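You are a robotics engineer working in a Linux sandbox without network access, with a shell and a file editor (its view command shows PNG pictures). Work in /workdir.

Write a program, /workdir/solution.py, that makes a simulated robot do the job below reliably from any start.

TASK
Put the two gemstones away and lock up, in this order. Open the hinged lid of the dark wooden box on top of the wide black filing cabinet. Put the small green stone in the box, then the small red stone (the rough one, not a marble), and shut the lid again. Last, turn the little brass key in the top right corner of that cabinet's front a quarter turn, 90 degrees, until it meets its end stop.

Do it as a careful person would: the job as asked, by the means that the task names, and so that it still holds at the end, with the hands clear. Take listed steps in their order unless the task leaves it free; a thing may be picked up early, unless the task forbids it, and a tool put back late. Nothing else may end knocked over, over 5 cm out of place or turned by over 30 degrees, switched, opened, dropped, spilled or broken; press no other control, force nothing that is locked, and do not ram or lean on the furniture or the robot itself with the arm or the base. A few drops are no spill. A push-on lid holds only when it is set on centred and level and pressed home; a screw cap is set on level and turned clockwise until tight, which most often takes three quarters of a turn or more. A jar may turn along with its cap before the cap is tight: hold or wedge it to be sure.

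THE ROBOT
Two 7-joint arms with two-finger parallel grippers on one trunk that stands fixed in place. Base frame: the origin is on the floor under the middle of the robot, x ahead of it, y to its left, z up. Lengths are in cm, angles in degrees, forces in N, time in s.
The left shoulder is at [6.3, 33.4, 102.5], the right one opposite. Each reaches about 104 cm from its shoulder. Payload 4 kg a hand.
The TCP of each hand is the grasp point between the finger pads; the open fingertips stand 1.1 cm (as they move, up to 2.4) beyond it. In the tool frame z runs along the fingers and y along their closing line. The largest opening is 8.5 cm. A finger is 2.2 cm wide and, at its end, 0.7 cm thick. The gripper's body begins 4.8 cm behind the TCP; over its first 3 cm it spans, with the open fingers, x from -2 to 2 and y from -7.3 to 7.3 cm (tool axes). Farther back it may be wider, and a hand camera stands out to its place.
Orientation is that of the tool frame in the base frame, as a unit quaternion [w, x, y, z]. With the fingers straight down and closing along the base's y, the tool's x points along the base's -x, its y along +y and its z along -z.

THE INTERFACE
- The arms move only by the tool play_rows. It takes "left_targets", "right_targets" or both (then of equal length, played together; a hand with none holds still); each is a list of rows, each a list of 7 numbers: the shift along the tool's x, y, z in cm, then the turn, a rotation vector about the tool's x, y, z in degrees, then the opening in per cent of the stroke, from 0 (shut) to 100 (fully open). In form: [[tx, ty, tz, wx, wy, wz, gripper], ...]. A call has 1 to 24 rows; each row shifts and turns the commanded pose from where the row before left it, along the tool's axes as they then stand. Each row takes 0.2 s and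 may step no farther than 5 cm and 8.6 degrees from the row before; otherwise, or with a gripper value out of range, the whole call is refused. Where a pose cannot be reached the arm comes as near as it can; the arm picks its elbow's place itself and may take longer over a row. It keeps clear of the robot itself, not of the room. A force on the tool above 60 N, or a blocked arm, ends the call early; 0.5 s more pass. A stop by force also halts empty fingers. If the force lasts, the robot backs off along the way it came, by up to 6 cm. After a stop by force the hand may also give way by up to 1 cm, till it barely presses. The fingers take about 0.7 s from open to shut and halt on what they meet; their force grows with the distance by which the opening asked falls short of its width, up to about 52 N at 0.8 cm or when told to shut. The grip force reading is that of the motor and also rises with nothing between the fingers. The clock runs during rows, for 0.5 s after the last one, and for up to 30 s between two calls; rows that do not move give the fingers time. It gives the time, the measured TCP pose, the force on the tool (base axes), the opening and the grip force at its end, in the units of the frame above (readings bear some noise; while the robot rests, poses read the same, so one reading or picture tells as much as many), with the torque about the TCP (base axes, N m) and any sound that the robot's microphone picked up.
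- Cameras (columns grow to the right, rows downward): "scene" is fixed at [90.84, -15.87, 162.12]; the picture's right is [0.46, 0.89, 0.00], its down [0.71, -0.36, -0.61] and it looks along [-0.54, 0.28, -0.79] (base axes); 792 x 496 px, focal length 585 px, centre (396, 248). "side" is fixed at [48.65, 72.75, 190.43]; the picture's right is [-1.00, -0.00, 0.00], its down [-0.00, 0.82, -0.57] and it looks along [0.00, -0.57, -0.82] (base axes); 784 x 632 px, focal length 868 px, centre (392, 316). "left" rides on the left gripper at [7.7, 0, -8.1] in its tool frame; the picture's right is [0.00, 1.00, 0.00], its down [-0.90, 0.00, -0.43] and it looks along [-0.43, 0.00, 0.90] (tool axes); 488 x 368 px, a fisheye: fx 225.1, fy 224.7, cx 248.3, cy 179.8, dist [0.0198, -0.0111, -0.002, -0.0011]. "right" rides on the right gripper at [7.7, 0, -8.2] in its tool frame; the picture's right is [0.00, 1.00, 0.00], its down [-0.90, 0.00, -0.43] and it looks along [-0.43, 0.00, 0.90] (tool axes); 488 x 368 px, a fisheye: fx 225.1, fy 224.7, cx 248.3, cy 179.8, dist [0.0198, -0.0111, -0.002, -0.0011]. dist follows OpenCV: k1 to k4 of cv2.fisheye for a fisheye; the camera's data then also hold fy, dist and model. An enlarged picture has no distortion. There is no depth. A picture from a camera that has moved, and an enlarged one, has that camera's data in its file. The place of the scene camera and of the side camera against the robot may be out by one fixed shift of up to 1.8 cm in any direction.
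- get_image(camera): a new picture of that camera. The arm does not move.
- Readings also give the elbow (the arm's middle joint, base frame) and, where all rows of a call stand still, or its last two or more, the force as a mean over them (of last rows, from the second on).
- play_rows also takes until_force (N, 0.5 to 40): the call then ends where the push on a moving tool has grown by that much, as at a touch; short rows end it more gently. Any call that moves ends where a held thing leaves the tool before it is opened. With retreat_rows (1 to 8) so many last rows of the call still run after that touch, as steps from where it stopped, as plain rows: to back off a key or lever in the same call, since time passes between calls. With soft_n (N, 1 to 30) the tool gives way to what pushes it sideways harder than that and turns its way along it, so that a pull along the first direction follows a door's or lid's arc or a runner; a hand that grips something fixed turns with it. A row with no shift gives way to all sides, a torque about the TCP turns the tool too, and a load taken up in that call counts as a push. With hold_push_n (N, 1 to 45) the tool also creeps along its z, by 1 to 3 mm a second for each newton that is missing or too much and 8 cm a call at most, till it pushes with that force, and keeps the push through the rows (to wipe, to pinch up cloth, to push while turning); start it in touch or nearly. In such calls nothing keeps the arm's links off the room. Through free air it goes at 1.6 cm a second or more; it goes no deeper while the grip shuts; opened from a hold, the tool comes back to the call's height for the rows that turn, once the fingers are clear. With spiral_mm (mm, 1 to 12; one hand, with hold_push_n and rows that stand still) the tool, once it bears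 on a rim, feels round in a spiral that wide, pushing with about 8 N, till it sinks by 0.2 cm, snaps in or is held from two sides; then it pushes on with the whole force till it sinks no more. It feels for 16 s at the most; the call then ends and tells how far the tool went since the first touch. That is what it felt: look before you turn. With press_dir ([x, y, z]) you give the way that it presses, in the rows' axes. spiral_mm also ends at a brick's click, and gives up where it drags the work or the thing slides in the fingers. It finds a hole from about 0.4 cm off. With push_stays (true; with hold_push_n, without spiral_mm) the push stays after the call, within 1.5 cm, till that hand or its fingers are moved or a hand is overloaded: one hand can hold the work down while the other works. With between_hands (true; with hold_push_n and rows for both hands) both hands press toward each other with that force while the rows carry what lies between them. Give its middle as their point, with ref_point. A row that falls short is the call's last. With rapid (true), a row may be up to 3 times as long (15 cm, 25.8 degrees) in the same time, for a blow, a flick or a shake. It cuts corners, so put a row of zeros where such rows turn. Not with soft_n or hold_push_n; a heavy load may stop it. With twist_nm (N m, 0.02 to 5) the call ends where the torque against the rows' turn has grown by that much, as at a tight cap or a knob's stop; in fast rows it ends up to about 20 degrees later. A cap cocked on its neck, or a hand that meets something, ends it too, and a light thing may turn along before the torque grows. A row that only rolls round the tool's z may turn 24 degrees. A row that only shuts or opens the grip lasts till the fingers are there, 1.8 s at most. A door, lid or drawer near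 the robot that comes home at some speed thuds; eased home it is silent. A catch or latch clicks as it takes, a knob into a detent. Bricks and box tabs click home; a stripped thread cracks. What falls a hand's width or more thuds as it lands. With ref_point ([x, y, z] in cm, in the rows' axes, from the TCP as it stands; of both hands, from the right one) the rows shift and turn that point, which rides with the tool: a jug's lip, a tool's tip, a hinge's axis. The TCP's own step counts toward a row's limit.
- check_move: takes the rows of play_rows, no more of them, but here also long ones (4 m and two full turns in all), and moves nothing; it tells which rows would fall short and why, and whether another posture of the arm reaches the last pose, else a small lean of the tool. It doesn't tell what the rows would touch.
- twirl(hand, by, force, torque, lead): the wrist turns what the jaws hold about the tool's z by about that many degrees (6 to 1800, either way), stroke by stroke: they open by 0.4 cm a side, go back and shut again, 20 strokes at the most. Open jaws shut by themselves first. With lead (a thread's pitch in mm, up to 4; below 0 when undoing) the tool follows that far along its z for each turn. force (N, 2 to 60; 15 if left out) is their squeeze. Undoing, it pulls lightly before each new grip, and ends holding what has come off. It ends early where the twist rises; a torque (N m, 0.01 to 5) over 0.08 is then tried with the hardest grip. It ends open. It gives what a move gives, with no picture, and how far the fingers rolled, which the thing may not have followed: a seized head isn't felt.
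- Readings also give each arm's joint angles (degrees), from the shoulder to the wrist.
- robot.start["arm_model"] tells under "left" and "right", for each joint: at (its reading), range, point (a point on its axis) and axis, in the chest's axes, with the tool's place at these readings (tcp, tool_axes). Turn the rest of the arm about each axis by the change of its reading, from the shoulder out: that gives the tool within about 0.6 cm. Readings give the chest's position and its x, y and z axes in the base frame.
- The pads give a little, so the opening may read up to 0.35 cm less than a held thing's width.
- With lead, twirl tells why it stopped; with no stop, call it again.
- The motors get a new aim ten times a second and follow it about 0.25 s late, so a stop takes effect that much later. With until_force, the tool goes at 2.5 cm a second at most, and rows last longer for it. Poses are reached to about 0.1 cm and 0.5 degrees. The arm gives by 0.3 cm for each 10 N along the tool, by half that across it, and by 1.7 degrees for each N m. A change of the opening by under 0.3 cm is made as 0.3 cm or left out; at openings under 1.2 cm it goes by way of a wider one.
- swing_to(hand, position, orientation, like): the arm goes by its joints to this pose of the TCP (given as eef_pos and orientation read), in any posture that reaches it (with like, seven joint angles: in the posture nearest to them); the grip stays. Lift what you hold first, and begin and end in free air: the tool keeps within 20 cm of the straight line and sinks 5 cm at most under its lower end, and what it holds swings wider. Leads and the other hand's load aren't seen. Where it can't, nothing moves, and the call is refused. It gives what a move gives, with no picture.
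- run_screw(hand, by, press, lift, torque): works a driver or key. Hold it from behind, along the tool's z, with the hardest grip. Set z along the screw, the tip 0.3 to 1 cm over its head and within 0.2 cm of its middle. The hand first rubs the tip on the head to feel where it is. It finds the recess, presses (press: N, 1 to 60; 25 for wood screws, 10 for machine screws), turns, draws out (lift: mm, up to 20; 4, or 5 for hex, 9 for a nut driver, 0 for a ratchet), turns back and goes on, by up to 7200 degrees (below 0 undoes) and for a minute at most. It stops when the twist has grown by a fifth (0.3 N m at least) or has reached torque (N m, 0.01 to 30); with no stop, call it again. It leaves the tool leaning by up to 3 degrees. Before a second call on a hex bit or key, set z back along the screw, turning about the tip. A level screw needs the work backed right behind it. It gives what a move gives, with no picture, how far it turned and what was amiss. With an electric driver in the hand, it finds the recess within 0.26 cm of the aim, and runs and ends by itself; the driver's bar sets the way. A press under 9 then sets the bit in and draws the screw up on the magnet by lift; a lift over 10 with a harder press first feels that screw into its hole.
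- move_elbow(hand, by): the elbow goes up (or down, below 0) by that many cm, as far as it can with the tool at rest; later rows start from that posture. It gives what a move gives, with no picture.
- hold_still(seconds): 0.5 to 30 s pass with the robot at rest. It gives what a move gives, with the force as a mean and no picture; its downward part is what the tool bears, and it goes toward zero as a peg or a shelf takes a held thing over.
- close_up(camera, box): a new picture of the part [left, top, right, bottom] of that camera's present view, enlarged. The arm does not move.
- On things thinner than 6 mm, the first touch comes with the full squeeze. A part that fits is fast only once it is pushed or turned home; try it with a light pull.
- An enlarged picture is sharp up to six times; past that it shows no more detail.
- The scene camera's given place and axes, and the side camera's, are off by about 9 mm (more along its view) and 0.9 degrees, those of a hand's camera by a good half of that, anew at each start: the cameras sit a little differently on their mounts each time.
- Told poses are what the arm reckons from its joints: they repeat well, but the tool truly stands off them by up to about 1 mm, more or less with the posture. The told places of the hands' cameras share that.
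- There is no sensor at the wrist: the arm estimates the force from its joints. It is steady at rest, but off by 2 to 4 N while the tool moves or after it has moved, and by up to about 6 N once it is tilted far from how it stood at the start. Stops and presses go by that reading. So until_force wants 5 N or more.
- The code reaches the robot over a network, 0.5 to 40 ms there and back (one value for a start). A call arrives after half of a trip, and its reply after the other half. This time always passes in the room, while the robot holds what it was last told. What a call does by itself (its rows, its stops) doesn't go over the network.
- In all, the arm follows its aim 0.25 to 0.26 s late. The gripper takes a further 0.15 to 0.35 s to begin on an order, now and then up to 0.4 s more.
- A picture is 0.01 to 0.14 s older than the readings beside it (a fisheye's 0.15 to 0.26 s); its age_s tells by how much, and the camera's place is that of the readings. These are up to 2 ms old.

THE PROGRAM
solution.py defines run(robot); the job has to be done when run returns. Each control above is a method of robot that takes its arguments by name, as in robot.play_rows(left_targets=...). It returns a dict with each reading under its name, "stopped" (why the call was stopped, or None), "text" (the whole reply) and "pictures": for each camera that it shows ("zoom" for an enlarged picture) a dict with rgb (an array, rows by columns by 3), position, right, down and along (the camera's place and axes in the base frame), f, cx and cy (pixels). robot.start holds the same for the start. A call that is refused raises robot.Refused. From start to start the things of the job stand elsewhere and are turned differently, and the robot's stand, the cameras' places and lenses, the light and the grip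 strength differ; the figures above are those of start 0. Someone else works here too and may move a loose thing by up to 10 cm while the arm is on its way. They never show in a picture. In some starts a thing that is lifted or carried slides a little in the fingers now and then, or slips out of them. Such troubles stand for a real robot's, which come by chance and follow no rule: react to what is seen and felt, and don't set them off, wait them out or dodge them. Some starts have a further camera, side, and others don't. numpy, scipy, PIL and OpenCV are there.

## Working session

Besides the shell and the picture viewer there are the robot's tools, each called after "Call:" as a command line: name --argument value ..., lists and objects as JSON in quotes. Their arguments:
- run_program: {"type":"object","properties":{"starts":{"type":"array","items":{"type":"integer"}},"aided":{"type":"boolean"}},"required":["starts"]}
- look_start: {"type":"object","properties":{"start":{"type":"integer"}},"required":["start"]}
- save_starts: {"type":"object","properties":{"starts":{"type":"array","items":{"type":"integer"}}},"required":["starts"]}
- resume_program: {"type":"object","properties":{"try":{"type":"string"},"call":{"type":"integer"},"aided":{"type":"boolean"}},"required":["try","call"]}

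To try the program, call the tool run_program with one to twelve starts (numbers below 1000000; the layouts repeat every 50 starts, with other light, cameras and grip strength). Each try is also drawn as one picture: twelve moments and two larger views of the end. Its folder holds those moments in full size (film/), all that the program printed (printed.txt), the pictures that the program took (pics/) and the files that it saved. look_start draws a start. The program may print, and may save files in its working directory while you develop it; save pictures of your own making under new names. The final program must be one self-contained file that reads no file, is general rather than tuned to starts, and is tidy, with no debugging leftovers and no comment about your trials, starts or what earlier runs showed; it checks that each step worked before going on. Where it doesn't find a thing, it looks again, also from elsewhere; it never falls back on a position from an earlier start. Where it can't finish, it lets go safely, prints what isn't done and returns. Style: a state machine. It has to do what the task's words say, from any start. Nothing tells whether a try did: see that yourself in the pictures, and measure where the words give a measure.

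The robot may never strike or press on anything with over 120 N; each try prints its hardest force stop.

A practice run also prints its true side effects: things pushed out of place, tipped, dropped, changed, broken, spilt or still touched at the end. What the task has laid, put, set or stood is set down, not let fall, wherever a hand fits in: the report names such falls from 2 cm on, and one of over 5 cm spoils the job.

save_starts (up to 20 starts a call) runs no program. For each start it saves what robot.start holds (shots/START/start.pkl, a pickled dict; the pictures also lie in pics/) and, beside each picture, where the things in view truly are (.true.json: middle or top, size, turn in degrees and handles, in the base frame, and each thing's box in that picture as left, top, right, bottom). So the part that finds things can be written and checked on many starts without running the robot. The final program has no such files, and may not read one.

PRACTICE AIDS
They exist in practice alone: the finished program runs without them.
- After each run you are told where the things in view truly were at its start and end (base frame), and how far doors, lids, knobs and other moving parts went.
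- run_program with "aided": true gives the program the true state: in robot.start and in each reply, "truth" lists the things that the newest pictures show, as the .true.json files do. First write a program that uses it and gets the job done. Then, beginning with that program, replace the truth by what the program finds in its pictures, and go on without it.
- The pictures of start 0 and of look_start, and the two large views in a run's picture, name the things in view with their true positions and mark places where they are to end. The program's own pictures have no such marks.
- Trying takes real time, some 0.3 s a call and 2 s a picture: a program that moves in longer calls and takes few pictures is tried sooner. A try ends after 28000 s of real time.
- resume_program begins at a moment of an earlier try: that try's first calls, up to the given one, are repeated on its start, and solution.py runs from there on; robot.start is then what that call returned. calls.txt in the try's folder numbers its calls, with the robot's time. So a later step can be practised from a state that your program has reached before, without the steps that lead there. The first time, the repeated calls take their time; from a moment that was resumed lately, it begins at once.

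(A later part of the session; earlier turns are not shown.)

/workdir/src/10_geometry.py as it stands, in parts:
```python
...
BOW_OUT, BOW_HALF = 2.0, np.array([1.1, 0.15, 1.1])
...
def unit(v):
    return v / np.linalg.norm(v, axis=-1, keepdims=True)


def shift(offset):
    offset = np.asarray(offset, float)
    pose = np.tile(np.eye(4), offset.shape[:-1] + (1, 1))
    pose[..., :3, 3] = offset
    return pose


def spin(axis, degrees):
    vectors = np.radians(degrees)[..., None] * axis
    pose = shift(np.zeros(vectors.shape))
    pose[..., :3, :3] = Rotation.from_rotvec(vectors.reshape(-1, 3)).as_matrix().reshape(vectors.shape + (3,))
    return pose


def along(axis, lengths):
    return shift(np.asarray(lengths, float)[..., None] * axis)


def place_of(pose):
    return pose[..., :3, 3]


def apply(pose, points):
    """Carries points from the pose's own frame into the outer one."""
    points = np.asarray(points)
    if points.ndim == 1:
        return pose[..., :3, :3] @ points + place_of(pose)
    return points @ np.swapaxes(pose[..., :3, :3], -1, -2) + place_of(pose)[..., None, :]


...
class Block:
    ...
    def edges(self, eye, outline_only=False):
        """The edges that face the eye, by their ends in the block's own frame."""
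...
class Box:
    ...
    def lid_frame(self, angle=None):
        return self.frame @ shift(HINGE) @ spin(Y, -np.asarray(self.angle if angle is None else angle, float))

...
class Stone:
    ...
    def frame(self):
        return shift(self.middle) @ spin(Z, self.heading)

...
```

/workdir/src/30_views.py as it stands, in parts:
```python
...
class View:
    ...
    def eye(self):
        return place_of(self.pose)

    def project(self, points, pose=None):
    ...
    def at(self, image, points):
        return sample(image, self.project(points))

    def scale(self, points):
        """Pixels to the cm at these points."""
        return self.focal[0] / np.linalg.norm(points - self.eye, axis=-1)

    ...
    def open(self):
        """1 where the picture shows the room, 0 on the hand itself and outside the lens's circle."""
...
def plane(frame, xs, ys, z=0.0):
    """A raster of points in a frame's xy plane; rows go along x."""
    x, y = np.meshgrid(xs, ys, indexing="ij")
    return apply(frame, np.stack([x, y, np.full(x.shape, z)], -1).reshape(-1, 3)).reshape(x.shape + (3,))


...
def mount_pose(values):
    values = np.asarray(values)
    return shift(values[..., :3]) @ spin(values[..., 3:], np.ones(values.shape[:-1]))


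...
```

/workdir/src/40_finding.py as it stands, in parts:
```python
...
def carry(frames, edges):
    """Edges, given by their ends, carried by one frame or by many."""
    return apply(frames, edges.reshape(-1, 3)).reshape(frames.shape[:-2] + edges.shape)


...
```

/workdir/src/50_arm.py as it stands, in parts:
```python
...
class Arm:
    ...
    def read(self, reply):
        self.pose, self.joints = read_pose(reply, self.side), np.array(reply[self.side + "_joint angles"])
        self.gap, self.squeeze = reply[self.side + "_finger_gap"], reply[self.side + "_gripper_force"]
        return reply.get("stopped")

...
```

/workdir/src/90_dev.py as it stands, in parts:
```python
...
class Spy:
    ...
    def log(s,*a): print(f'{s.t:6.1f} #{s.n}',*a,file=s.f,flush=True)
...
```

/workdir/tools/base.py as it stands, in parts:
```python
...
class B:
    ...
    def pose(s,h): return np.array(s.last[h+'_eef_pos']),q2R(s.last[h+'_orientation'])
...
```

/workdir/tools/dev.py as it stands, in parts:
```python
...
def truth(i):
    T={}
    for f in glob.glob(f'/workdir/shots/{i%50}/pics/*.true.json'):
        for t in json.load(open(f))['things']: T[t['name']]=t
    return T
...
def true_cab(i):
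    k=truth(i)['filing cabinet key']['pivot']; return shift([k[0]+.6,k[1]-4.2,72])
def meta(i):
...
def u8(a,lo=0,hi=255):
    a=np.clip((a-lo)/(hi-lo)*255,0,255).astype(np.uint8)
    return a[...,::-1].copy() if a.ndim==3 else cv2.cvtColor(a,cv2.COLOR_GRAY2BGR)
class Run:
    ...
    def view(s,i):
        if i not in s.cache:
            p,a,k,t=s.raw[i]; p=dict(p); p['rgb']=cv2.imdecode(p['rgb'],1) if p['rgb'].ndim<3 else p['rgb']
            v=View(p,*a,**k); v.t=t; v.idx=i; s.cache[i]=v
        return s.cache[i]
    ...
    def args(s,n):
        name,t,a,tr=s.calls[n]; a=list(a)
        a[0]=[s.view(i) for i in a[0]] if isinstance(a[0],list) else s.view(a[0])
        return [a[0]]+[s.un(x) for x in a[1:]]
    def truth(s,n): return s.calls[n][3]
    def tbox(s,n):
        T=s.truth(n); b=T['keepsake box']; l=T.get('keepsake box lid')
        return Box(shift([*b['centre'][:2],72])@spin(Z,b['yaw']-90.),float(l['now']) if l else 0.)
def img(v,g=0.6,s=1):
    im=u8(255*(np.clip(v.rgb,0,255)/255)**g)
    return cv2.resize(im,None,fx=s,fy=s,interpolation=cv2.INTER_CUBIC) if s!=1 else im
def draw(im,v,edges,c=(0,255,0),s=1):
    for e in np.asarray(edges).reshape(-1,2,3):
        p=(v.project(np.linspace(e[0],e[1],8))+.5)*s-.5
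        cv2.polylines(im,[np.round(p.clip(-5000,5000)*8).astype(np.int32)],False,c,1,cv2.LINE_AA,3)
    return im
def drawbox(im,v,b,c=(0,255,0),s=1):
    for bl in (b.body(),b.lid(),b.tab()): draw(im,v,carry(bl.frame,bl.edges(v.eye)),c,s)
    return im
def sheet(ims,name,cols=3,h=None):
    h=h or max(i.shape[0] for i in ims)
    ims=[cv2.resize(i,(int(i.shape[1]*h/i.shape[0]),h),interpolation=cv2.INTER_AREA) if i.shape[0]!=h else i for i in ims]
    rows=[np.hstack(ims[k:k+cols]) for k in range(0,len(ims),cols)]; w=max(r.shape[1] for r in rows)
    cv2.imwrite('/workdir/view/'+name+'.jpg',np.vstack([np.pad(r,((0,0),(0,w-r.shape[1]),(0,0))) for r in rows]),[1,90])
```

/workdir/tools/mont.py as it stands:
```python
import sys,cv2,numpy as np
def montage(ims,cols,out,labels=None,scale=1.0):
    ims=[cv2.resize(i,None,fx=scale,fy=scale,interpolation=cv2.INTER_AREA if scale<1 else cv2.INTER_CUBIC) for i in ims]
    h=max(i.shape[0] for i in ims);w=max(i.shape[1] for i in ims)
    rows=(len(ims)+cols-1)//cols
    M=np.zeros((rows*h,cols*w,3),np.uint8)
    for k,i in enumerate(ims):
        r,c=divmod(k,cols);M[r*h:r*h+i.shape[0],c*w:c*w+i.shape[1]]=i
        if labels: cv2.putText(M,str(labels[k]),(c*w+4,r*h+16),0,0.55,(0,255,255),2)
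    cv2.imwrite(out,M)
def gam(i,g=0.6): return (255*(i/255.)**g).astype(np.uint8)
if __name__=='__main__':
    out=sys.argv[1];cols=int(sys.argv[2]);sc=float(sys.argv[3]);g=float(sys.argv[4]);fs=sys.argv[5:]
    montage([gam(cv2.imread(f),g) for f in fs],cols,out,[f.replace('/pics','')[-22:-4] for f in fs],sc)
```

```bash
cd /workdir; cat > /tmp/a.py <<'EOF'
exec(open('/workdir/tools/dev.py').read())
R=Run('009_start0')
ims=[]
for n in (8,9,10,14,36,45):
    vs,b=R.args(n)[:2]; v=vs[-1]
    s=488/v.rgb.shape[0]
    im=img(v,s=s); drawbox(im,v,R.tbox(n),s=s); 
    ims.append(im); print(n,v.rgb.shape,v.eye,R.truth(n)['keepsake box'],R.truth(n)['keepsake box lid'])
sheet(ims,'a')
EOF
python3 /tmp/a.py
```

```text
8 (488, 488, 3) [ 71.6  -25.24  84.92] {'name': 'keepsake box', 'centre': [65.2, 1.2, 77.0], 'size': [14.0, 14.0, 10.0], 'yaw': 13.0, 'tilt': 0, 'foot_top_z': [72.0, 82.0]} {'name': 'keepsake box lid', 'centre': [65.2, 1.2, 82.8], 'handles': [[66.9, -6.3, 82.5]], 'moves': 'turns', 'axis': [-0.97, -0.22, 0.0], 'pivot': [63.6, 8.0, 82.1], 'now': -0.0, 'shut_open': [0.0, 100.0]}
9 (488, 488, 3) [ 70.8  -20.28  79.28] {'name': 'keepsake box', 'centre': [65.2, 1.2, 77.0], 'size': [14.0, 14.0, 10.0], 'yaw': 13.0, 'tilt': 0, 'foot_top_z': [72.0, 82.0]} {'name': 'keepsake box lid', 'centre': [65.2, 1.2, 82.8], 'handles': [[66.9, -6.3, 82.5]], 'moves': 'turns', 'axis': [-0.97, -0.22, 0.0], 'pivot': [63.6, 8.0, 82.1], 'now': -0.0, 'shut_open': [0.0, 100.0]}
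10 (488, 488, 3) [ 70.1   -4.39 111.63] {'name': 'keepsake box', 'centre': [64.7, 3.2, 77.0], 'size': [14.0, 14.0, 10.0], 'yaw': 13.0, 'tilt': 0, 'foot_top_z': [72.0, 82.0]} {'name': 'keepsake box lid', 'centre': [62.9, 11.0, 89.1], 'handles': [[62.9, 11.0, 96.8]], 'moves': 'turns', 'axis': [-0.98, -0.22, 0.0], 'pivot': [63.1, 10.0, 82.1], 'now': 92.3, 'shut_open': [0.0, 100.0]}
14 (368, 488, 3) [58.14  4.52 99.28] {'name': 'keepsake box', 'centre': [64.7, 3.2, 77.0], 'size': [14.0, 14.0, 10.0], 'yaw': 13.0, 'tilt': 0, 'foot_top_z': [72.0, 82.0]} {'name': 'keepsake box lid', 'centre': [62.9, 11.0, 89.1], 'handles': [[62.9, 11.0, 96.8]], 'moves': 'turns', 'axis': [-0.98, -0.22, 0.0], 'pivot': [63.1, 10.0, 82.1], 'now': 92.3, 'shut_open': [0.0, 100.0]}
36 (488, 488, 3) [ 62.82   7.21 118.69] {'name': 'keepsake box', 'centre': [64.7, 3.2, 77.0], 'size': [14.0, 14.0, 10.0], 'yaw': 13.0, 'tilt': 0, 'foot_top_z': [72.0, 82.0]} {'name': 'keepsake box lid', 'centre': [62.9, 11.0, 89.1], 'handles': [[62.9, 11.0, 96.8]], 'moves': 'turns', 'axis': [-0.98, -0.22, 0.0], 'pivot': [63.1, 10.0, 82.1], 'now': 92.3, 'shut_open': [0.0, 100.0]}
45 (488, 488, 3) [ 67.04  -3.87 101.6 ] {'name': 'keepsake box', 'centre': [64.7, 3.2, 77.0], 'size': [14.0, 14.0, 10.0], 'yaw': 13.0, 'tilt': 0, 'foot_top_z': [72.0, 82.0]} {'name': 'keepsake box lid', 'centre': [62.9, 11.0, 89.1], 'handles': [[62.9, 11.0, 96.8]], 'moves': 'turns', 'axis': [-0.98, -0.22, 0.0], 'pivot': [63.1, 10.0, 82.1], 'now': 92.3, 'shut_open': [0.0, 100.0]}
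```

View /workdir/view/a.jpg

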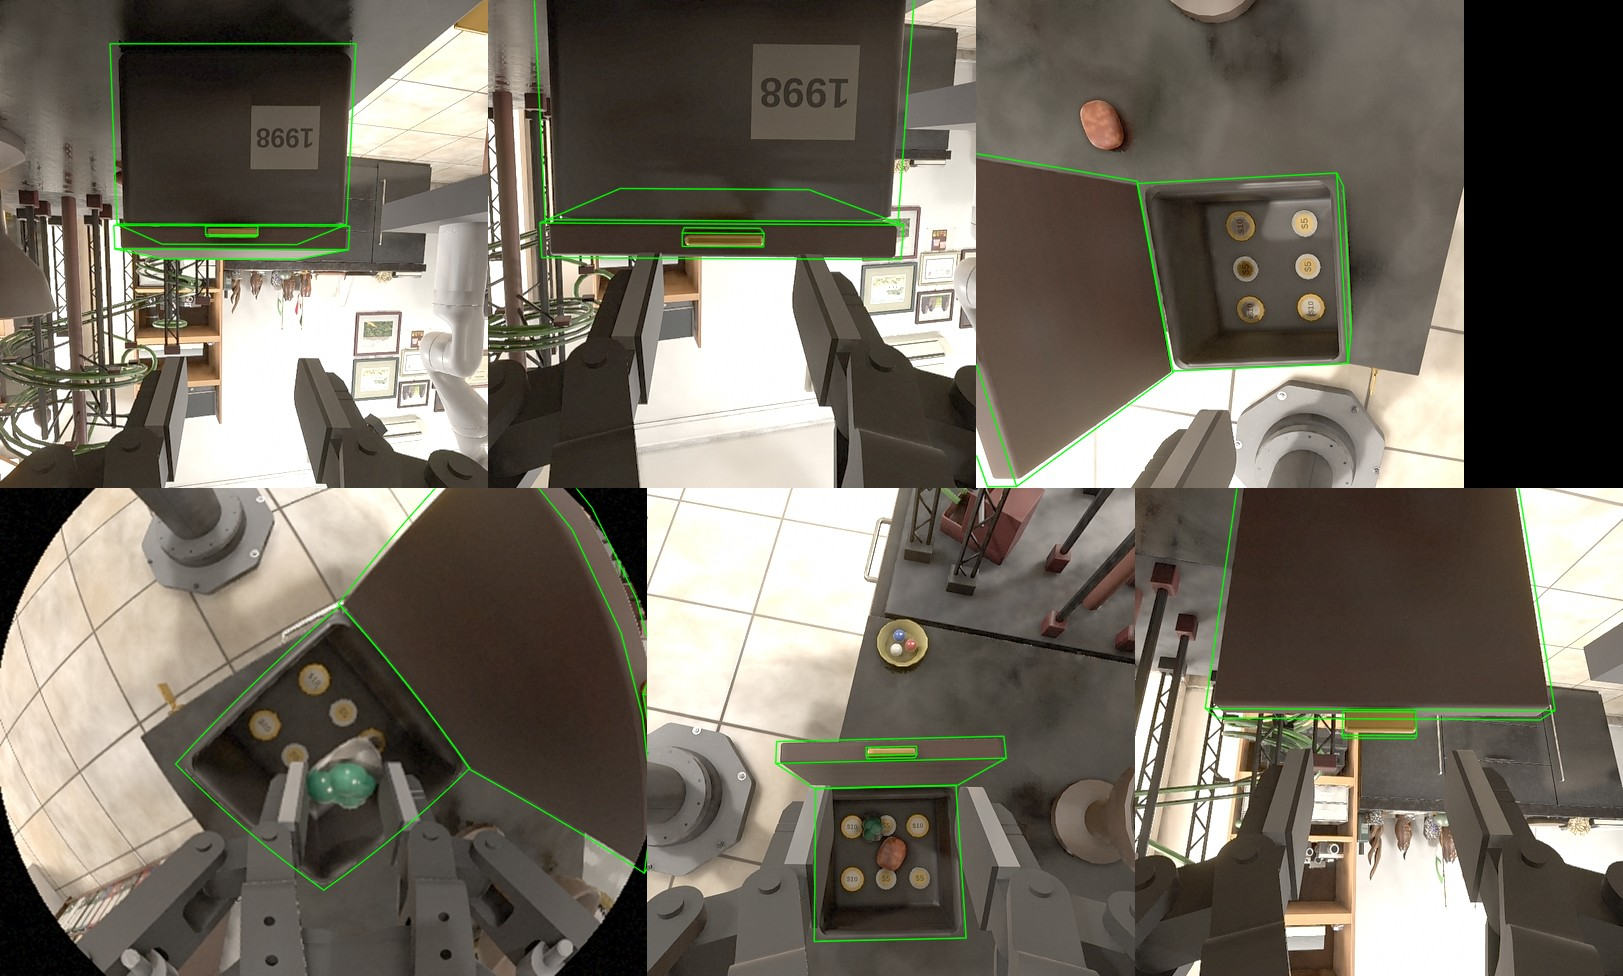

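```bash
cd /workdir; cat > /tmp/a.py <<'EOF'
exec(open('/workdir/tools/dev.py').read())
R=Run('009_start0')
def rect(v,fr,xs,ys,g=.5,step=1):
    P=plane(fr,xs,ys); im=u8(255*(np.clip(v.at(v.rgb,P),0,255)/255)**g)
    for k in range(int(np.ceil(xs[0])),int(xs[-1])+1,step):
        r=int(round((k-xs[0])/(xs[1]-xs[0]))); cv2.line(im,(0,r),(8,r),(0,255,0)); cv2.putText(im,str(k),(9,r+4),0,.35,(0,255,0))
        for j in range(int(np.ceil(ys[0])),int(ys[-1])+1,step): im[min(r,len(xs)-1),min(int(round((j-ys[0])/(ys[1]-ys[0]))),len(ys)-1)]=(0,255,0)
    for k in range(int(np.ceil(ys[0])),int(ys[-1])+1,step):
        r=int(round((k-ys[0])/(ys[1]-ys[0]))); cv2.line(im,(r,0),(r,8),(0,255,0)); cv2.putText(im,str(k),(r-4,20),0,.35,(0,255,0))
    return im
def exact(n):
    T=R.truth(n); l=T['keepsake box lid']; b=R.tbox(n); return b
ims=[]
b=R.tbox(10); v=R.args(10)[0][-1]
ims.append(rect(v,b.frame@along(Z,10),np.arange(-8,8,.025),np.arange(-8,8,.025)))
b=R.tbox(9); v=R.args(9)[0][-1]
# front face plane: rows = -z , cols = y
fr=b.frame@shift([7.15,0,10])@spin(Y,90.)
ims.append(rect(v,fr,np.arange(-3,13,.025),np.arange(-8,8,.025)))
b=R.tbox(45); v=R.args(45)[0][-1]
fr=b.lid_frame()
ims.append(rect(v,fr,np.arange(0,16,.025),np.arange(-8,8,.025)))
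b=R.tbox(36); v=R.args(36)[0][-1]
fr=b.lid_frame()@shift([14.15,0,0])@spin(Y,90.)
ims.append(rect(v,fr,np.arange(-8,8,.025),np.arange(-8,8,.025)))
sheet(ims,'a',cols=2)
EOF
python3 /tmp/a.py
```

```text
(no output)
```

View /workdir/view/a.jpg

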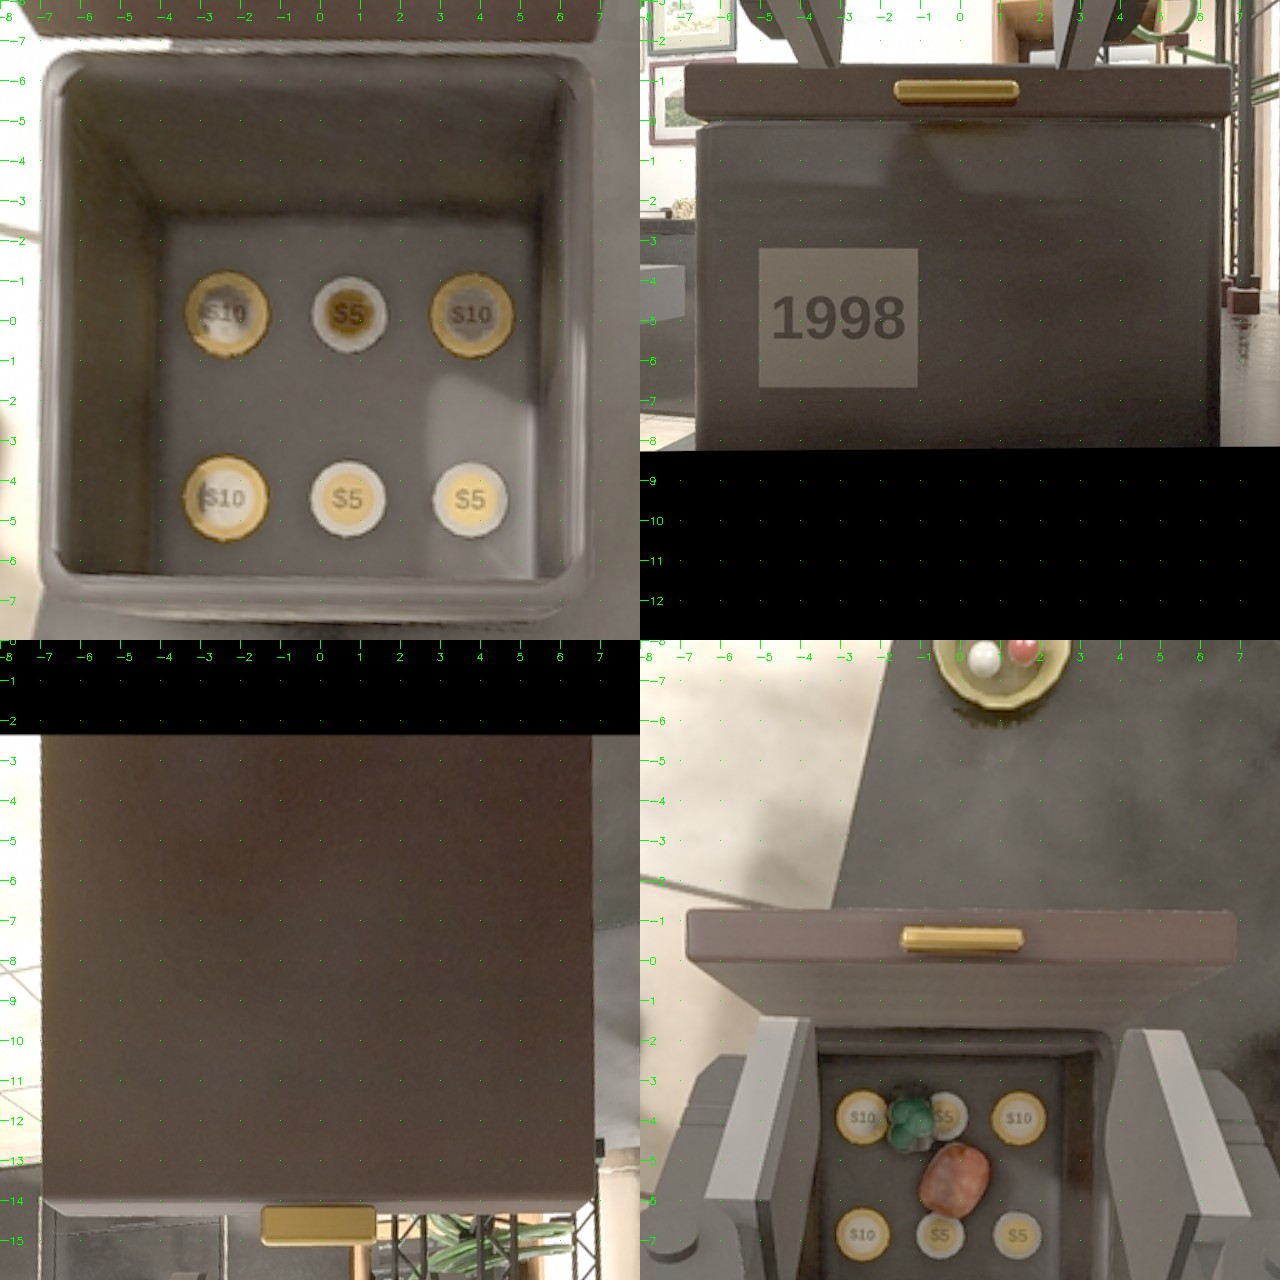

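```bash
cd /workdir; cat > tools/handeye.py <<'EOF'
exec(open('/workdir/tools/dev.py').read())
def rays(v,px):
    p=(px-v.centre)/v.focal
    if v.lens is None: return unit(np.c_[p,np.ones(len(p))])
    r=np.linalg.norm(p,axis=1); th=r.copy()
    for _ in range(8): th=r/np.polyval([*v.lens[::-1],1],th**2)
    return np.c_[p/r[:,None]*np.sin(th)[:,None],np.cos(th)]
def feats(v):
    g=np.log(v.rgb.mean(-1)+10); g=cv2.createCLAHE(2.5,(6,6)).apply(u8(g,np.log(10),np.log(265))[...,0])
    k,d=cv2.SIFT_create(1500,contrastThreshold=.02).detectAndCompute(g,cv2.erode((v.open*255).astype(np.uint8),np.ones((9,9))))
    if d is None: return np.zeros((0,3)),np.zeros((0,128))
    d=np.sqrt(d/d.sum(1,keepdims=True))
    return rays(v,np.array([p.pt for p in k])-.25),d
def handeye(vs):
    F=[feats(v) for v in vs]; M=[]
    for i,j in itertools.combinations(range(len(vs)),2):
        a,b=vs[i],vs[j]; base=b.eye-a.eye
        if np.linalg.norm(base)<3 or not len(F[i][0]) or not len(F[j][0]): continue
        ra,rb=F[i][0]@a.pose[:3,:3].T,F[j][0]@b.pose[:3,:3].T
        n=unit(np.cross(unit(base),ra)); ok=(np.abs(n@rb.T)<.02)&((ra@unit(base))[:,None]>(rb@unit(base))[None])
        S=F[i][1]@F[j][1].T; D=np.sqrt(np.maximum(2-2*S,0)); Dk=np.where(ok,D,9)
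        k=Dk.argmin(1); d1=Dk.min(1); d2=np.partition(D,1,axis=1)[:,1]
        g=(d1<.75*d2)&(d1<.45)&(Dk.argmin(0)[k]==np.arange(len(k)))
        for q in np.flatnonzero(g)[:60]: M.append((i,j,*F[i][0][q],*F[j][0][k[q]]))
    M=np.array(M); I,J=M[:,0].astype(int),M[:,1].astype(int); T=np.array([v.told for v in vs]); f=np.array([v.focal[0] for v in vs]); w=1/np.hypot(1/f[I],1/f[J]).clip(1/350)
    def res(x):
        P=T@mount_pose(x); ra=np.einsum('nij,nj->ni',P[I,:3,:3],M[:,2:5]); rb=np.einsum('nij,nj->ni',P[J,:3,:3],M[:,5:8]); t=unit(P[J,:3,3]-P[I,:3,3])
        e=(np.cross(t,ra)*rb).sum(1); return w*e/np.sqrt((np.cross(t,ra)**2).sum(1)+(np.cross(t,rb)**2).sum(1))*1.41
    m=np.linalg.inv(vs[0].told)@vs[0].pose; x0=np.r_[m[:3,3],Rotation.from_matrix(m[:3,:3]).as_rotvec(degrees=True)]
    r=least_squares(res,x0,loss='cauchy',f_scale=.6); sd=np.sqrt(np.diag(np.linalg.inv(r.jac.T@r.jac)))*.6
    return x0,r.x,sd,len(M),np.median(np.abs(res(x0))),np.median(np.abs(r.fun))
def by_hand(R):
    G={}
    for i,(p,a,k,t) in enumerate(R.raw):
        if len(a) and not np.allclose(a[0],np.eye(4)): G.setdefault(a[0].tobytes(),[]).append(i)
    return list(G.values())
if __name__=='__main__':
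    for d in sys.argv[1:]:
        R=Run(d)
        for h,ids in zip('rl',by_hand(R)):
            if len(ids)<6: continue
            x0,x,sd,n,e0,e1=handeye([R.view(i) for i in ids[:45]])
            print(d,h,len(ids),n,'fingers',x0,'BA',x,'diff',x-x0,'sd',sd,f'{e0:.2f} {e1:.2f}')
EOF
python3 tools/handeye.py 009_start0 009_start4
```

```text
009_start0 r 50 5517 fingers [-0.55 -0.06  0.38 -0.01 -0.29 -0.4 ] BA [-0.47  0.06  0.33  0.22 -0.49 -0.55] diff [ 0.08  0.12 -0.06  0.23 -0.21 -0.15] sd [0.02 0.02 0.03 0.01 0.01 0.02] 0.38 0.28
009_start0 l 6 110 fingers [-0.17 -0.15 -0.15  0.08 -0.    0.03] BA [ 0.    0.01 -0.76  0.29  0.16  0.19] diff [ 0.17  0.16 -0.61  0.21  0.16  0.17] sd [0.17 0.21 0.49 0.08 0.07 0.26] 0.91 0.23
009_start4 r 16 1534 fingers [ 0.02 -0.7   0.35  0.22  0.08  0.17] BA [ 0.05 -0.77  0.17 -0.11  0.01  0.23] diff [ 0.03 -0.07 -0.18 -0.33 -0.06  0.06] sd [0.07 0.07 0.09 0.05 0.03 0.04] 0.39 0.31
```

```bash
cd /workdir; grep -v -e '\.swing' -e plan_transit -e plan_look -e find_goblet -e find_dish runs/009_start0/log.txt | cut -c1-170 | sed -n '/^ 3[3-9][0-9]\.\|^ 4/p' | tail -75 | grep -v "g100"
```

```text
 362.5 #223   .rows r 1 g6 F [-1.0, -10.8, 4.5] T [-0.9, 0.21, 0.49] gap 0.32 16.8 
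 364.0 #224   .rows r 1 g6 F [1.6, 1.7, 2.3] T [-0.28, 0.06, 0.14] gap 0.48 0.1 stopped in row 1 (right hand): the held thing left the tool; the commanded pose is now the
 364.7 #225   .rows r 1 g6 F [1.0, 2.5, 3.4] T [-0.5, 0.06, 0.02] gap 0.48 0.0 
 365.4 #226   .rows r 1 g6 F [1.0, 3.1, 1.9] T [-0.3, -0.01, 0.11] gap 0.48 0.2 
 366.1 #227   .rows r 1 g6 F [0.2, 2.7, 1.2] T [-0.15, -0.09, 0.07] gap 0.53 0.6 
 366.8 #228   .rows r 1 g6 F [-0.2, 4.0, -0.1] T [-0.39, 0.06, 0.03] gap 0.53 1.6 
 367.6 #229   .rows r 1 g6 F [-1.9, 4.0, -0.5] T [-0.54, 0.02, -0.18] gap 0.53 3.1 
 368.3 #230   .rows r 1 g6 F [-0.9, 1.0, -2.4] T [-0.77, 0.15, 0.12] gap 0.56 3.5 
 369.6 #231   .rows r 1 g6 F [2.9, 0.7, -3.1] T [-0.88, 0.02, 0.21] gap 0.48 18.5 
 370.3 #232   .rows r 1 g6 F [0.6, -2.4, -4.7] T [-0.96, -0.1, 0.01] gap 0.56 18.5 
 372.1 #233   .rows r 1 g29 F [0.8, 2.9, 2.8] T [-0.2, 0.1, 0.1] gap 2.48 0.1 
 373.2 #234   .rows r 3 g29 F [0.4, 4.4, 3.0] T [-0.21, 0.12, 0.04] gap 2.48 0.0 
 373.2 #234 TURN_KEY
 388.7 #244   spot_key  [71] [53.79 -8.52 69.94] 0.0s
 388.7 #244   fit_key  [72] ([53.84 -8.52 69.86], 3.27, 0.35) 0.1s
 388.7 #244   fit_key  [73] ([53.93 -8.2  69.12], 34.90, 0.42) 0.1s
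 388.7 #244   fit_key  [74] ([53.6  -8.57 70.19], 73.90, 0.47) 0.1s
 388.7 #244   fit_key  [75] ([53.62 -8.62 70.05], 83.22, 0.69) 0.1s
 388.7 #244   plan_key r  Plan c2.7 gap2.5 ((70), (0.0)) q[-31.  88. -12. 105. -84.  70. 103.] 0.1s
 398.8 #247   .rows r 1 g29 F [0.6, 4.0, 2.1] T [-0.2, 0.1, -0.24] gap 2.52 0.0 
 399.8 #249   fit_key  [76] ([53.65 -8.61 70.04], 83.87, 0.64) 0.1s
 400.9 #250   .rows r 2 g29 F [0.3, 1.5, 2.1] T [-0.39, 0.0, 0.02] gap 2.52 0.1 
 402.6 #251   .rows r 6 g29 F [-0.2, 2.8, 2.2] T [-0.41, -0.02, -0.17] gap 2.52 0.2 
 403.7 #252   .rows r 1 g6 F [0.3, 3.5, 4.2] T [-0.38, 0.06, -0.12] gap 0.48 0.8 
 408.6 #253   .rows r 22 g6 F [0.0, 2.4, 6.3] T [-0.08, 0.18, -0.13] gap 0.56 6.3 
 409.3 #254   .rows r 1 g6 F [0.5, 1.8, 7.9] T [-0.09, 0.14, -0.09] gap 0.48 6.1 
 410.0 #255   .rows r 1 g6 F [1.8, 1.4, 9.2] T [-0.14, 0.14, -0.19] gap 0.53 3.3 
 410.7 #256   .rows r 1 g6 F [1.5, 1.1, 9.5] T [-0.27, 0.15, -0.04] gap 0.53 2.7 
 411.4 #257   .rows r 1 g6 F [2.2, 1.4, 8.5] T [-0.13, 0.15, -0.1] gap 0.53 3.0 
 412.1 #258   .rows r 1 g6 F [0.7, 2.4, 8.2] T [-0.28, 0.21, -0.17] gap 0.48 2.8 
 412.9 #259   .rows r 1 g6 F [0.5, 2.6, 5.6] T [-0.26, 0.14, -0.16] gap 0.48 1.0 
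 413.6 #260   .rows r 1 g6 F [0.3, 4.9, 6.4] T [-0.34, 0.13, -0.08] gap 0.48 0.7 
 414.3 #261   .rows r 1 g6 F [-0.3, 3.6, 5.6] T [-0.22, 0.07, -0.03] gap 0.48 1.7 
 415.0 #262   .rows r 1 g6 F [-0.5, 2.8, 7.3] T [-0.23, -0.03, -0.04] gap 0.53 5.9 
 415.7 #263   .rows r 1 g6 F [-1.5, 1.0, 7.5] T [-0.24, 0.03, 0.05] gap 0.56 6.4 
 417.1 #264   .rows r 1 g6 F [-2.9, 1.5, 10.8] T [-0.52, 0.06, -0.17] gap 0.59 19.3 
 419.0 #265   .rows r 1 g29 F [0.3, 3.6, 2.1] T [-0.13, 0.06, -0.08] gap 2.48 0.1 
 420.1 #266   .rows r 3 g29 F [1.8, 4.3, 2.7] T [-0.21, 0.26, -0.2] gap 2.48 0.0 
 420.1 #266 TURN_KEY
 434.9 #276   spot_key  [77] [53.79 -8.54 70.02] 0.0s
 434.9 #276   fit_key  [78] ([53.87 -8.25 69.8 ], 16.76, 0.35) 0.1s
 434.9 #276   fit_key  [79] ([53.77 -9.   70.42], 18.72, 0.39) 0.1s
 434.9 #276   fit_key  [80] ([53.66 -8.57 70.13], 83.62, 0.72) 0.1s
 434.9 #276   fit_key  [81] ([53.66 -8.57 70.13], 83.67, 0.72) 0.1s
 434.9 #276   plan_key r  Plan c1.7 gap2.5 ((70), (0.0)) q[-40.  91. -23. 104. -76.  57. 101.] 0.1s
 440.3 #278   .rows r 1 g29 F [-0.1, 4.2, 2.6] T [-0.44, 0.21, -0.3] gap 2.48 0.0 
 441.3 #280   fit_key  [82] ([53.66 -8.59 70.08], 87.38, 0.64) 0.1s
 442.3 #281   .rows r 2 g29 F [0.8, 3.0, 2.2] T [-0.42, 0.02, -0.22] gap 2.48 0.0 
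 444.0 #282   .rows r 6 g29 F [-0.1, 2.7, 0.8] T [-0.13, 0.04, -0.29] gap 2.48 0.1 
 445.1 #283   .rows r 1 g6 F [-0.1, 2.8, 0.8] T [-0.14, 0.05, -0.3] gap 0.56 0.1 
 450.0 #284   .rows r 22 g6 F [1.1, 2.3, 0.8] T [-0.12, 0.17, -0.17] gap 0.56 0.1 
 450.7 #285   .rows r 1 g6 F [0.2, 3.9, 0.4] T [-0.11, 0.04, -0.28] gap 0.56 0.0 
 451.4 #286   .rows r 1 g6 F [0.7, 3.9, 3.1] T [-0.41, 0.23, -0.09] gap 0.56 0.2 
 452.3 #287   .rows r 1 g6 F [0.7, 3.2, 1.8] T [-0.22, 0.16, -0.2] gap 0.56 0.0 
 453.0 #288   .rows r 1 g6 F [0.6, 3.7, 2.4] T [-0.36, 0.2, -0.15] gap 0.56 0.0 
 453.7 #289   .rows r 1 g6 F [0.1, 3.3, 1.4] T [-0.18, 0.1, -0.2] gap 0.56 0.1 
 454.4 #290   .rows r 1 g6 F [0.3, 3.6, 1.1] T [-0.01, 0.17, -0.28] gap 0.56 0.0 
 455.1 #291   .rows r 1 g6 F [0.2, 4.5, 2.3] T [-0.3, 0.2, -0.22] gap 0.56 0.1 
 455.9 #292   .rows r 1 g6 F [0.7, 2.7, 1.3] T [-0.11, 0.16, -0.1] gap 0.56 0.2 
 456.6 #293   .rows r 1 g6 F [0.0, 2.9, 1.9] T [-0.01, 0.13, -0.21] gap 0.56 0.1 
 457.3 #294   .rows r 1 g6 F [0.4, 4.5, 2.0] T [-0.11, 0.06, -0.27] gap 0.56 1.5 
 458.9 #295   .rows r 1 g6 F [-0.8, 4.2, 6.7] T [-0.62, 0.07, -0.3] gap 0.65 18.5 
 460.0 #296   .rows r 1 g29 F [0.8, 2.5, 2.7] T [-0.28, 0.14, -0.04] gap 2.52 0.0 
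 461.1 #297   .rows r 3 g29 F [1.7, 3.2, 3.0] T [-0.25, 0.27, 0.06] gap 2.52 0.1 
 461.1 #297 TURN_KEY
 476.8 #308   spot_key  [83] [53.79 -8.55 70.03] 0.0s
 476.8 #308   fit_key  [84] ([53.52 -8.1  69.74], 28.05, 0.34) 0.1s
 476.8 #308   fit_key  [85] ([53.92 -8.87 70.25], 29.98, 0.38) 0.1s
 476.8 #308   fit_key  [86] ([53.71 -8.58 70.12], 84.10, 0.54) 0.1s
 476.8 #308   fit_key  [87] ([53.71 -8.58 70.12], 84.18, 0.54) 0.1s
 476.8 #308 FINISH
 476.8 #308 RECOVER
```

```bash
cd /workdir; grep -v -e '\.swing' -e plan_transit -e plan_look -e find_goblet -e find_dish runs/009_start0/log.txt | cut -c1-170 | sed -n '/^ 3[3-6][0-9]\./p' | grep -v "g100" | head -20; cat > /tmp/a.py <<'EOF'
exec(open('/workdir/tools/dev.py').read())
R=Run('009_start0')
ims=[]
ns=[n for n,c in enumerate(R.calls) if c[0]=='fit_key']
seen=[]
for n in ns:
    vs=R.args(n)[0]; k=R.truth(n)['filing cabinet key']
    for v in vs:
        if v.idx in seen: continue
        seen.append(v.idx)
        if len(ims)>=6: continue
        bl=Block(shift([k['pivot'][0]-2,*k['pivot'][1:]])@spin(X,float(k['now'])),BOW_HALF)
        c=v.project(place_of(bl.frame)); h=int(v.scale(place_of(bl.frame))*3.5); s=240/h
        im=img(v,s=s); draw(im,v,carry(bl.frame,bl.edges(v.eye)),s=s); c=(c*s).astype(int)
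        im=np.pad(im,((240,240),(240,240),(0,0)))[c[1]:c[1]+480,c[0]:c[0]+480]; ims.append(im); print(n,v.eye,k)
sheet(ims,'a')
EOF
python3 /tmp/a.py
```

```text
 340.8 #211   spot_key  [65] [53.79 -8.59 70.17] 0.0s
 340.8 #211   fit_key  [66] ([53.68 -8.52 70.15], -5.57, 0.60) 0.1s
 340.8 #211   fit_key  [67] ([53.68 -8.51 70.14], -5.32, 0.60) 0.1s
 340.8 #211   fit_key  [68] ([53.69 -9.42 70.29], 66.94, 0.32) 0.1s
 340.8 #211   fit_key  [69] ([53.8  -8.19 69.8 ], 175.83, 0.41) 0.1s
 340.8 #211   plan_key r  Plan c4.1 gap2.5 ((90), (0.0)) q[ 50.  52.  35.  84. -27.  55. -10.] 0.1s
 350.3 #215   .rows r 1 g29 F [-0.6, -0.5, -1.5] T [0.04, -0.23, -0.09] gap 2.52 0.2 
 351.3 #217   fit_key  [70] ([53.64 -8.67 70.22], -6.89, 0.46) 0.1s
 352.5 #218   .rows r 2 g29 F [0.0, 0.1, 0.6] T [-0.04, -0.15, 0.08] gap 2.52 0.1 
 354.4 #219   .rows r 7 g29 F [-0.3, 0.9, 0.4] T [-0.07, -0.1, 0.17] gap 2.52 0.0 
 355.5 #220   .rows r 1 g6 F [-1.1, 3.0, -0.1] T [-0.03, -0.1, 0.17] gap 0.53 1.0 
 361.1 #221   .rows r 22 g6 F [1.6, 1.6, 2.8] T [-0.53, 0.11, 0.21] gap 0.24 15.6 
 361.8 #222   .rows r 1 g6 F [0.4, -5.0, 2.5] T [-0.65, 0.07, 0.35] gap 0.27 16.4 
 362.5 #223   .rows r 1 g6 F [-1.0, -10.8, 4.5] T [-0.9, 0.21, 0.49] gap 0.32 16.8 
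 364.0 #224   .rows r 1 g6 F [1.6, 1.7, 2.3] T [-0.28, 0.06, 0.14] gap 0.48 0.1 stopped in row 1 (right hand): the held thing left the tool; the commanded pose is now the
 364.7 #225   .rows r 1 g6 F [1.0, 2.5, 3.4] T [-0.5, 0.06, 0.02] gap 0.48 0.0 
 365.4 #226   .rows r 1 g6 F [1.0, 3.1, 1.9] T [-0.3, -0.01, 0.11] gap 0.48 0.2 
 366.1 #227   .rows r 1 g6 F [0.2, 2.7, 1.2] T [-0.15, -0.09, 0.07] gap 0.53 0.6 
 366.8 #228   .rows r 1 g6 F [-0.2, 4.0, -0.1] T [-0.39, 0.06, 0.03] gap 0.53 1.6 
 367.6 #229   .rows r 1 g6 F [-1.9, 4.0, -0.5] T [-0.54, 0.02, -0.18] gap 0.53 3.1 
66 [39.27 -6.34 87.34] {'name': 'filing cabinet key', 'centre': [53.9, -8.5, 70.1], 'handles': [[53.5, -8.5, 70.1]], 'moves': 'turns', 'axis': [1.0, 0.0, 0.0], 'pivot': [55.5, -8.5, 70.1], 'now': -0.0, 'shut_open': [0.0, 90.0]}
66 [ 46.76 -29.35  78.46] {'name': 'filing cabinet key', 'centre': [53.9, -8.5, 70.1], 'handles': [[53.5, -8.5, 70.1]], 'moves': 'turns', 'axis': [1.0, 0.0, 0.0], 'pivot': [55.5, -8.5, 70.1], 'now': -0.0, 'shut_open': [0.0, 90.0]}
70 [61.03 -6.39 86.45] {'name': 'filing cabinet key', 'centre': [53.9, -8.5, 70.1], 'handles': [[53.5, -8.5, 70.1]], 'moves': 'turns', 'axis': [1.0, 0.0, 0.0], 'pivot': [55.5, -8.5, 70.1], 'now': -0.0, 'shut_open': [0.0, 90.0]}
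72 [39.33 -6.33 87.3 ] {'name': 'filing cabinet key', 'centre': [53.9, -8.5, 70.1], 'handles': [[53.5, -8.5, 70.1]], 'moves': 'turns', 'axis': [1.0, 0.0, 0.0], 'pivot': [55.5, -8.5, 70.1], 'now': 90.0, 'shut_open': [0.0, 90.0]}
72 [ 48.64 -24.27  86.67] {'name': 'filing cabinet key', 'centre': [53.9, -8.5, 70.1], 'handles': [[53.5, -8.5, 70.1]], 'moves': 'turns', 'axis': [1.0, 0.0, 0.0], 'pivot': [55.5, -8.5, 70.1], 'now': 90.0, 'shut_open': [0.0, 90.0]}
76 [ 54.55 -26.4   72.75] {'name': 'filing cabinet key', 'centre': [53.9, -8.5, 70.1], 'handles': [[53.5, -8.5, 70.1]], 'moves': 'turns', 'axis': [1.0, 0.0, 0.0], 'pivot': [55.5, -8.5, 70.1], 'now': 90.0, 'shut_open': [0.0, 90.0]}
```

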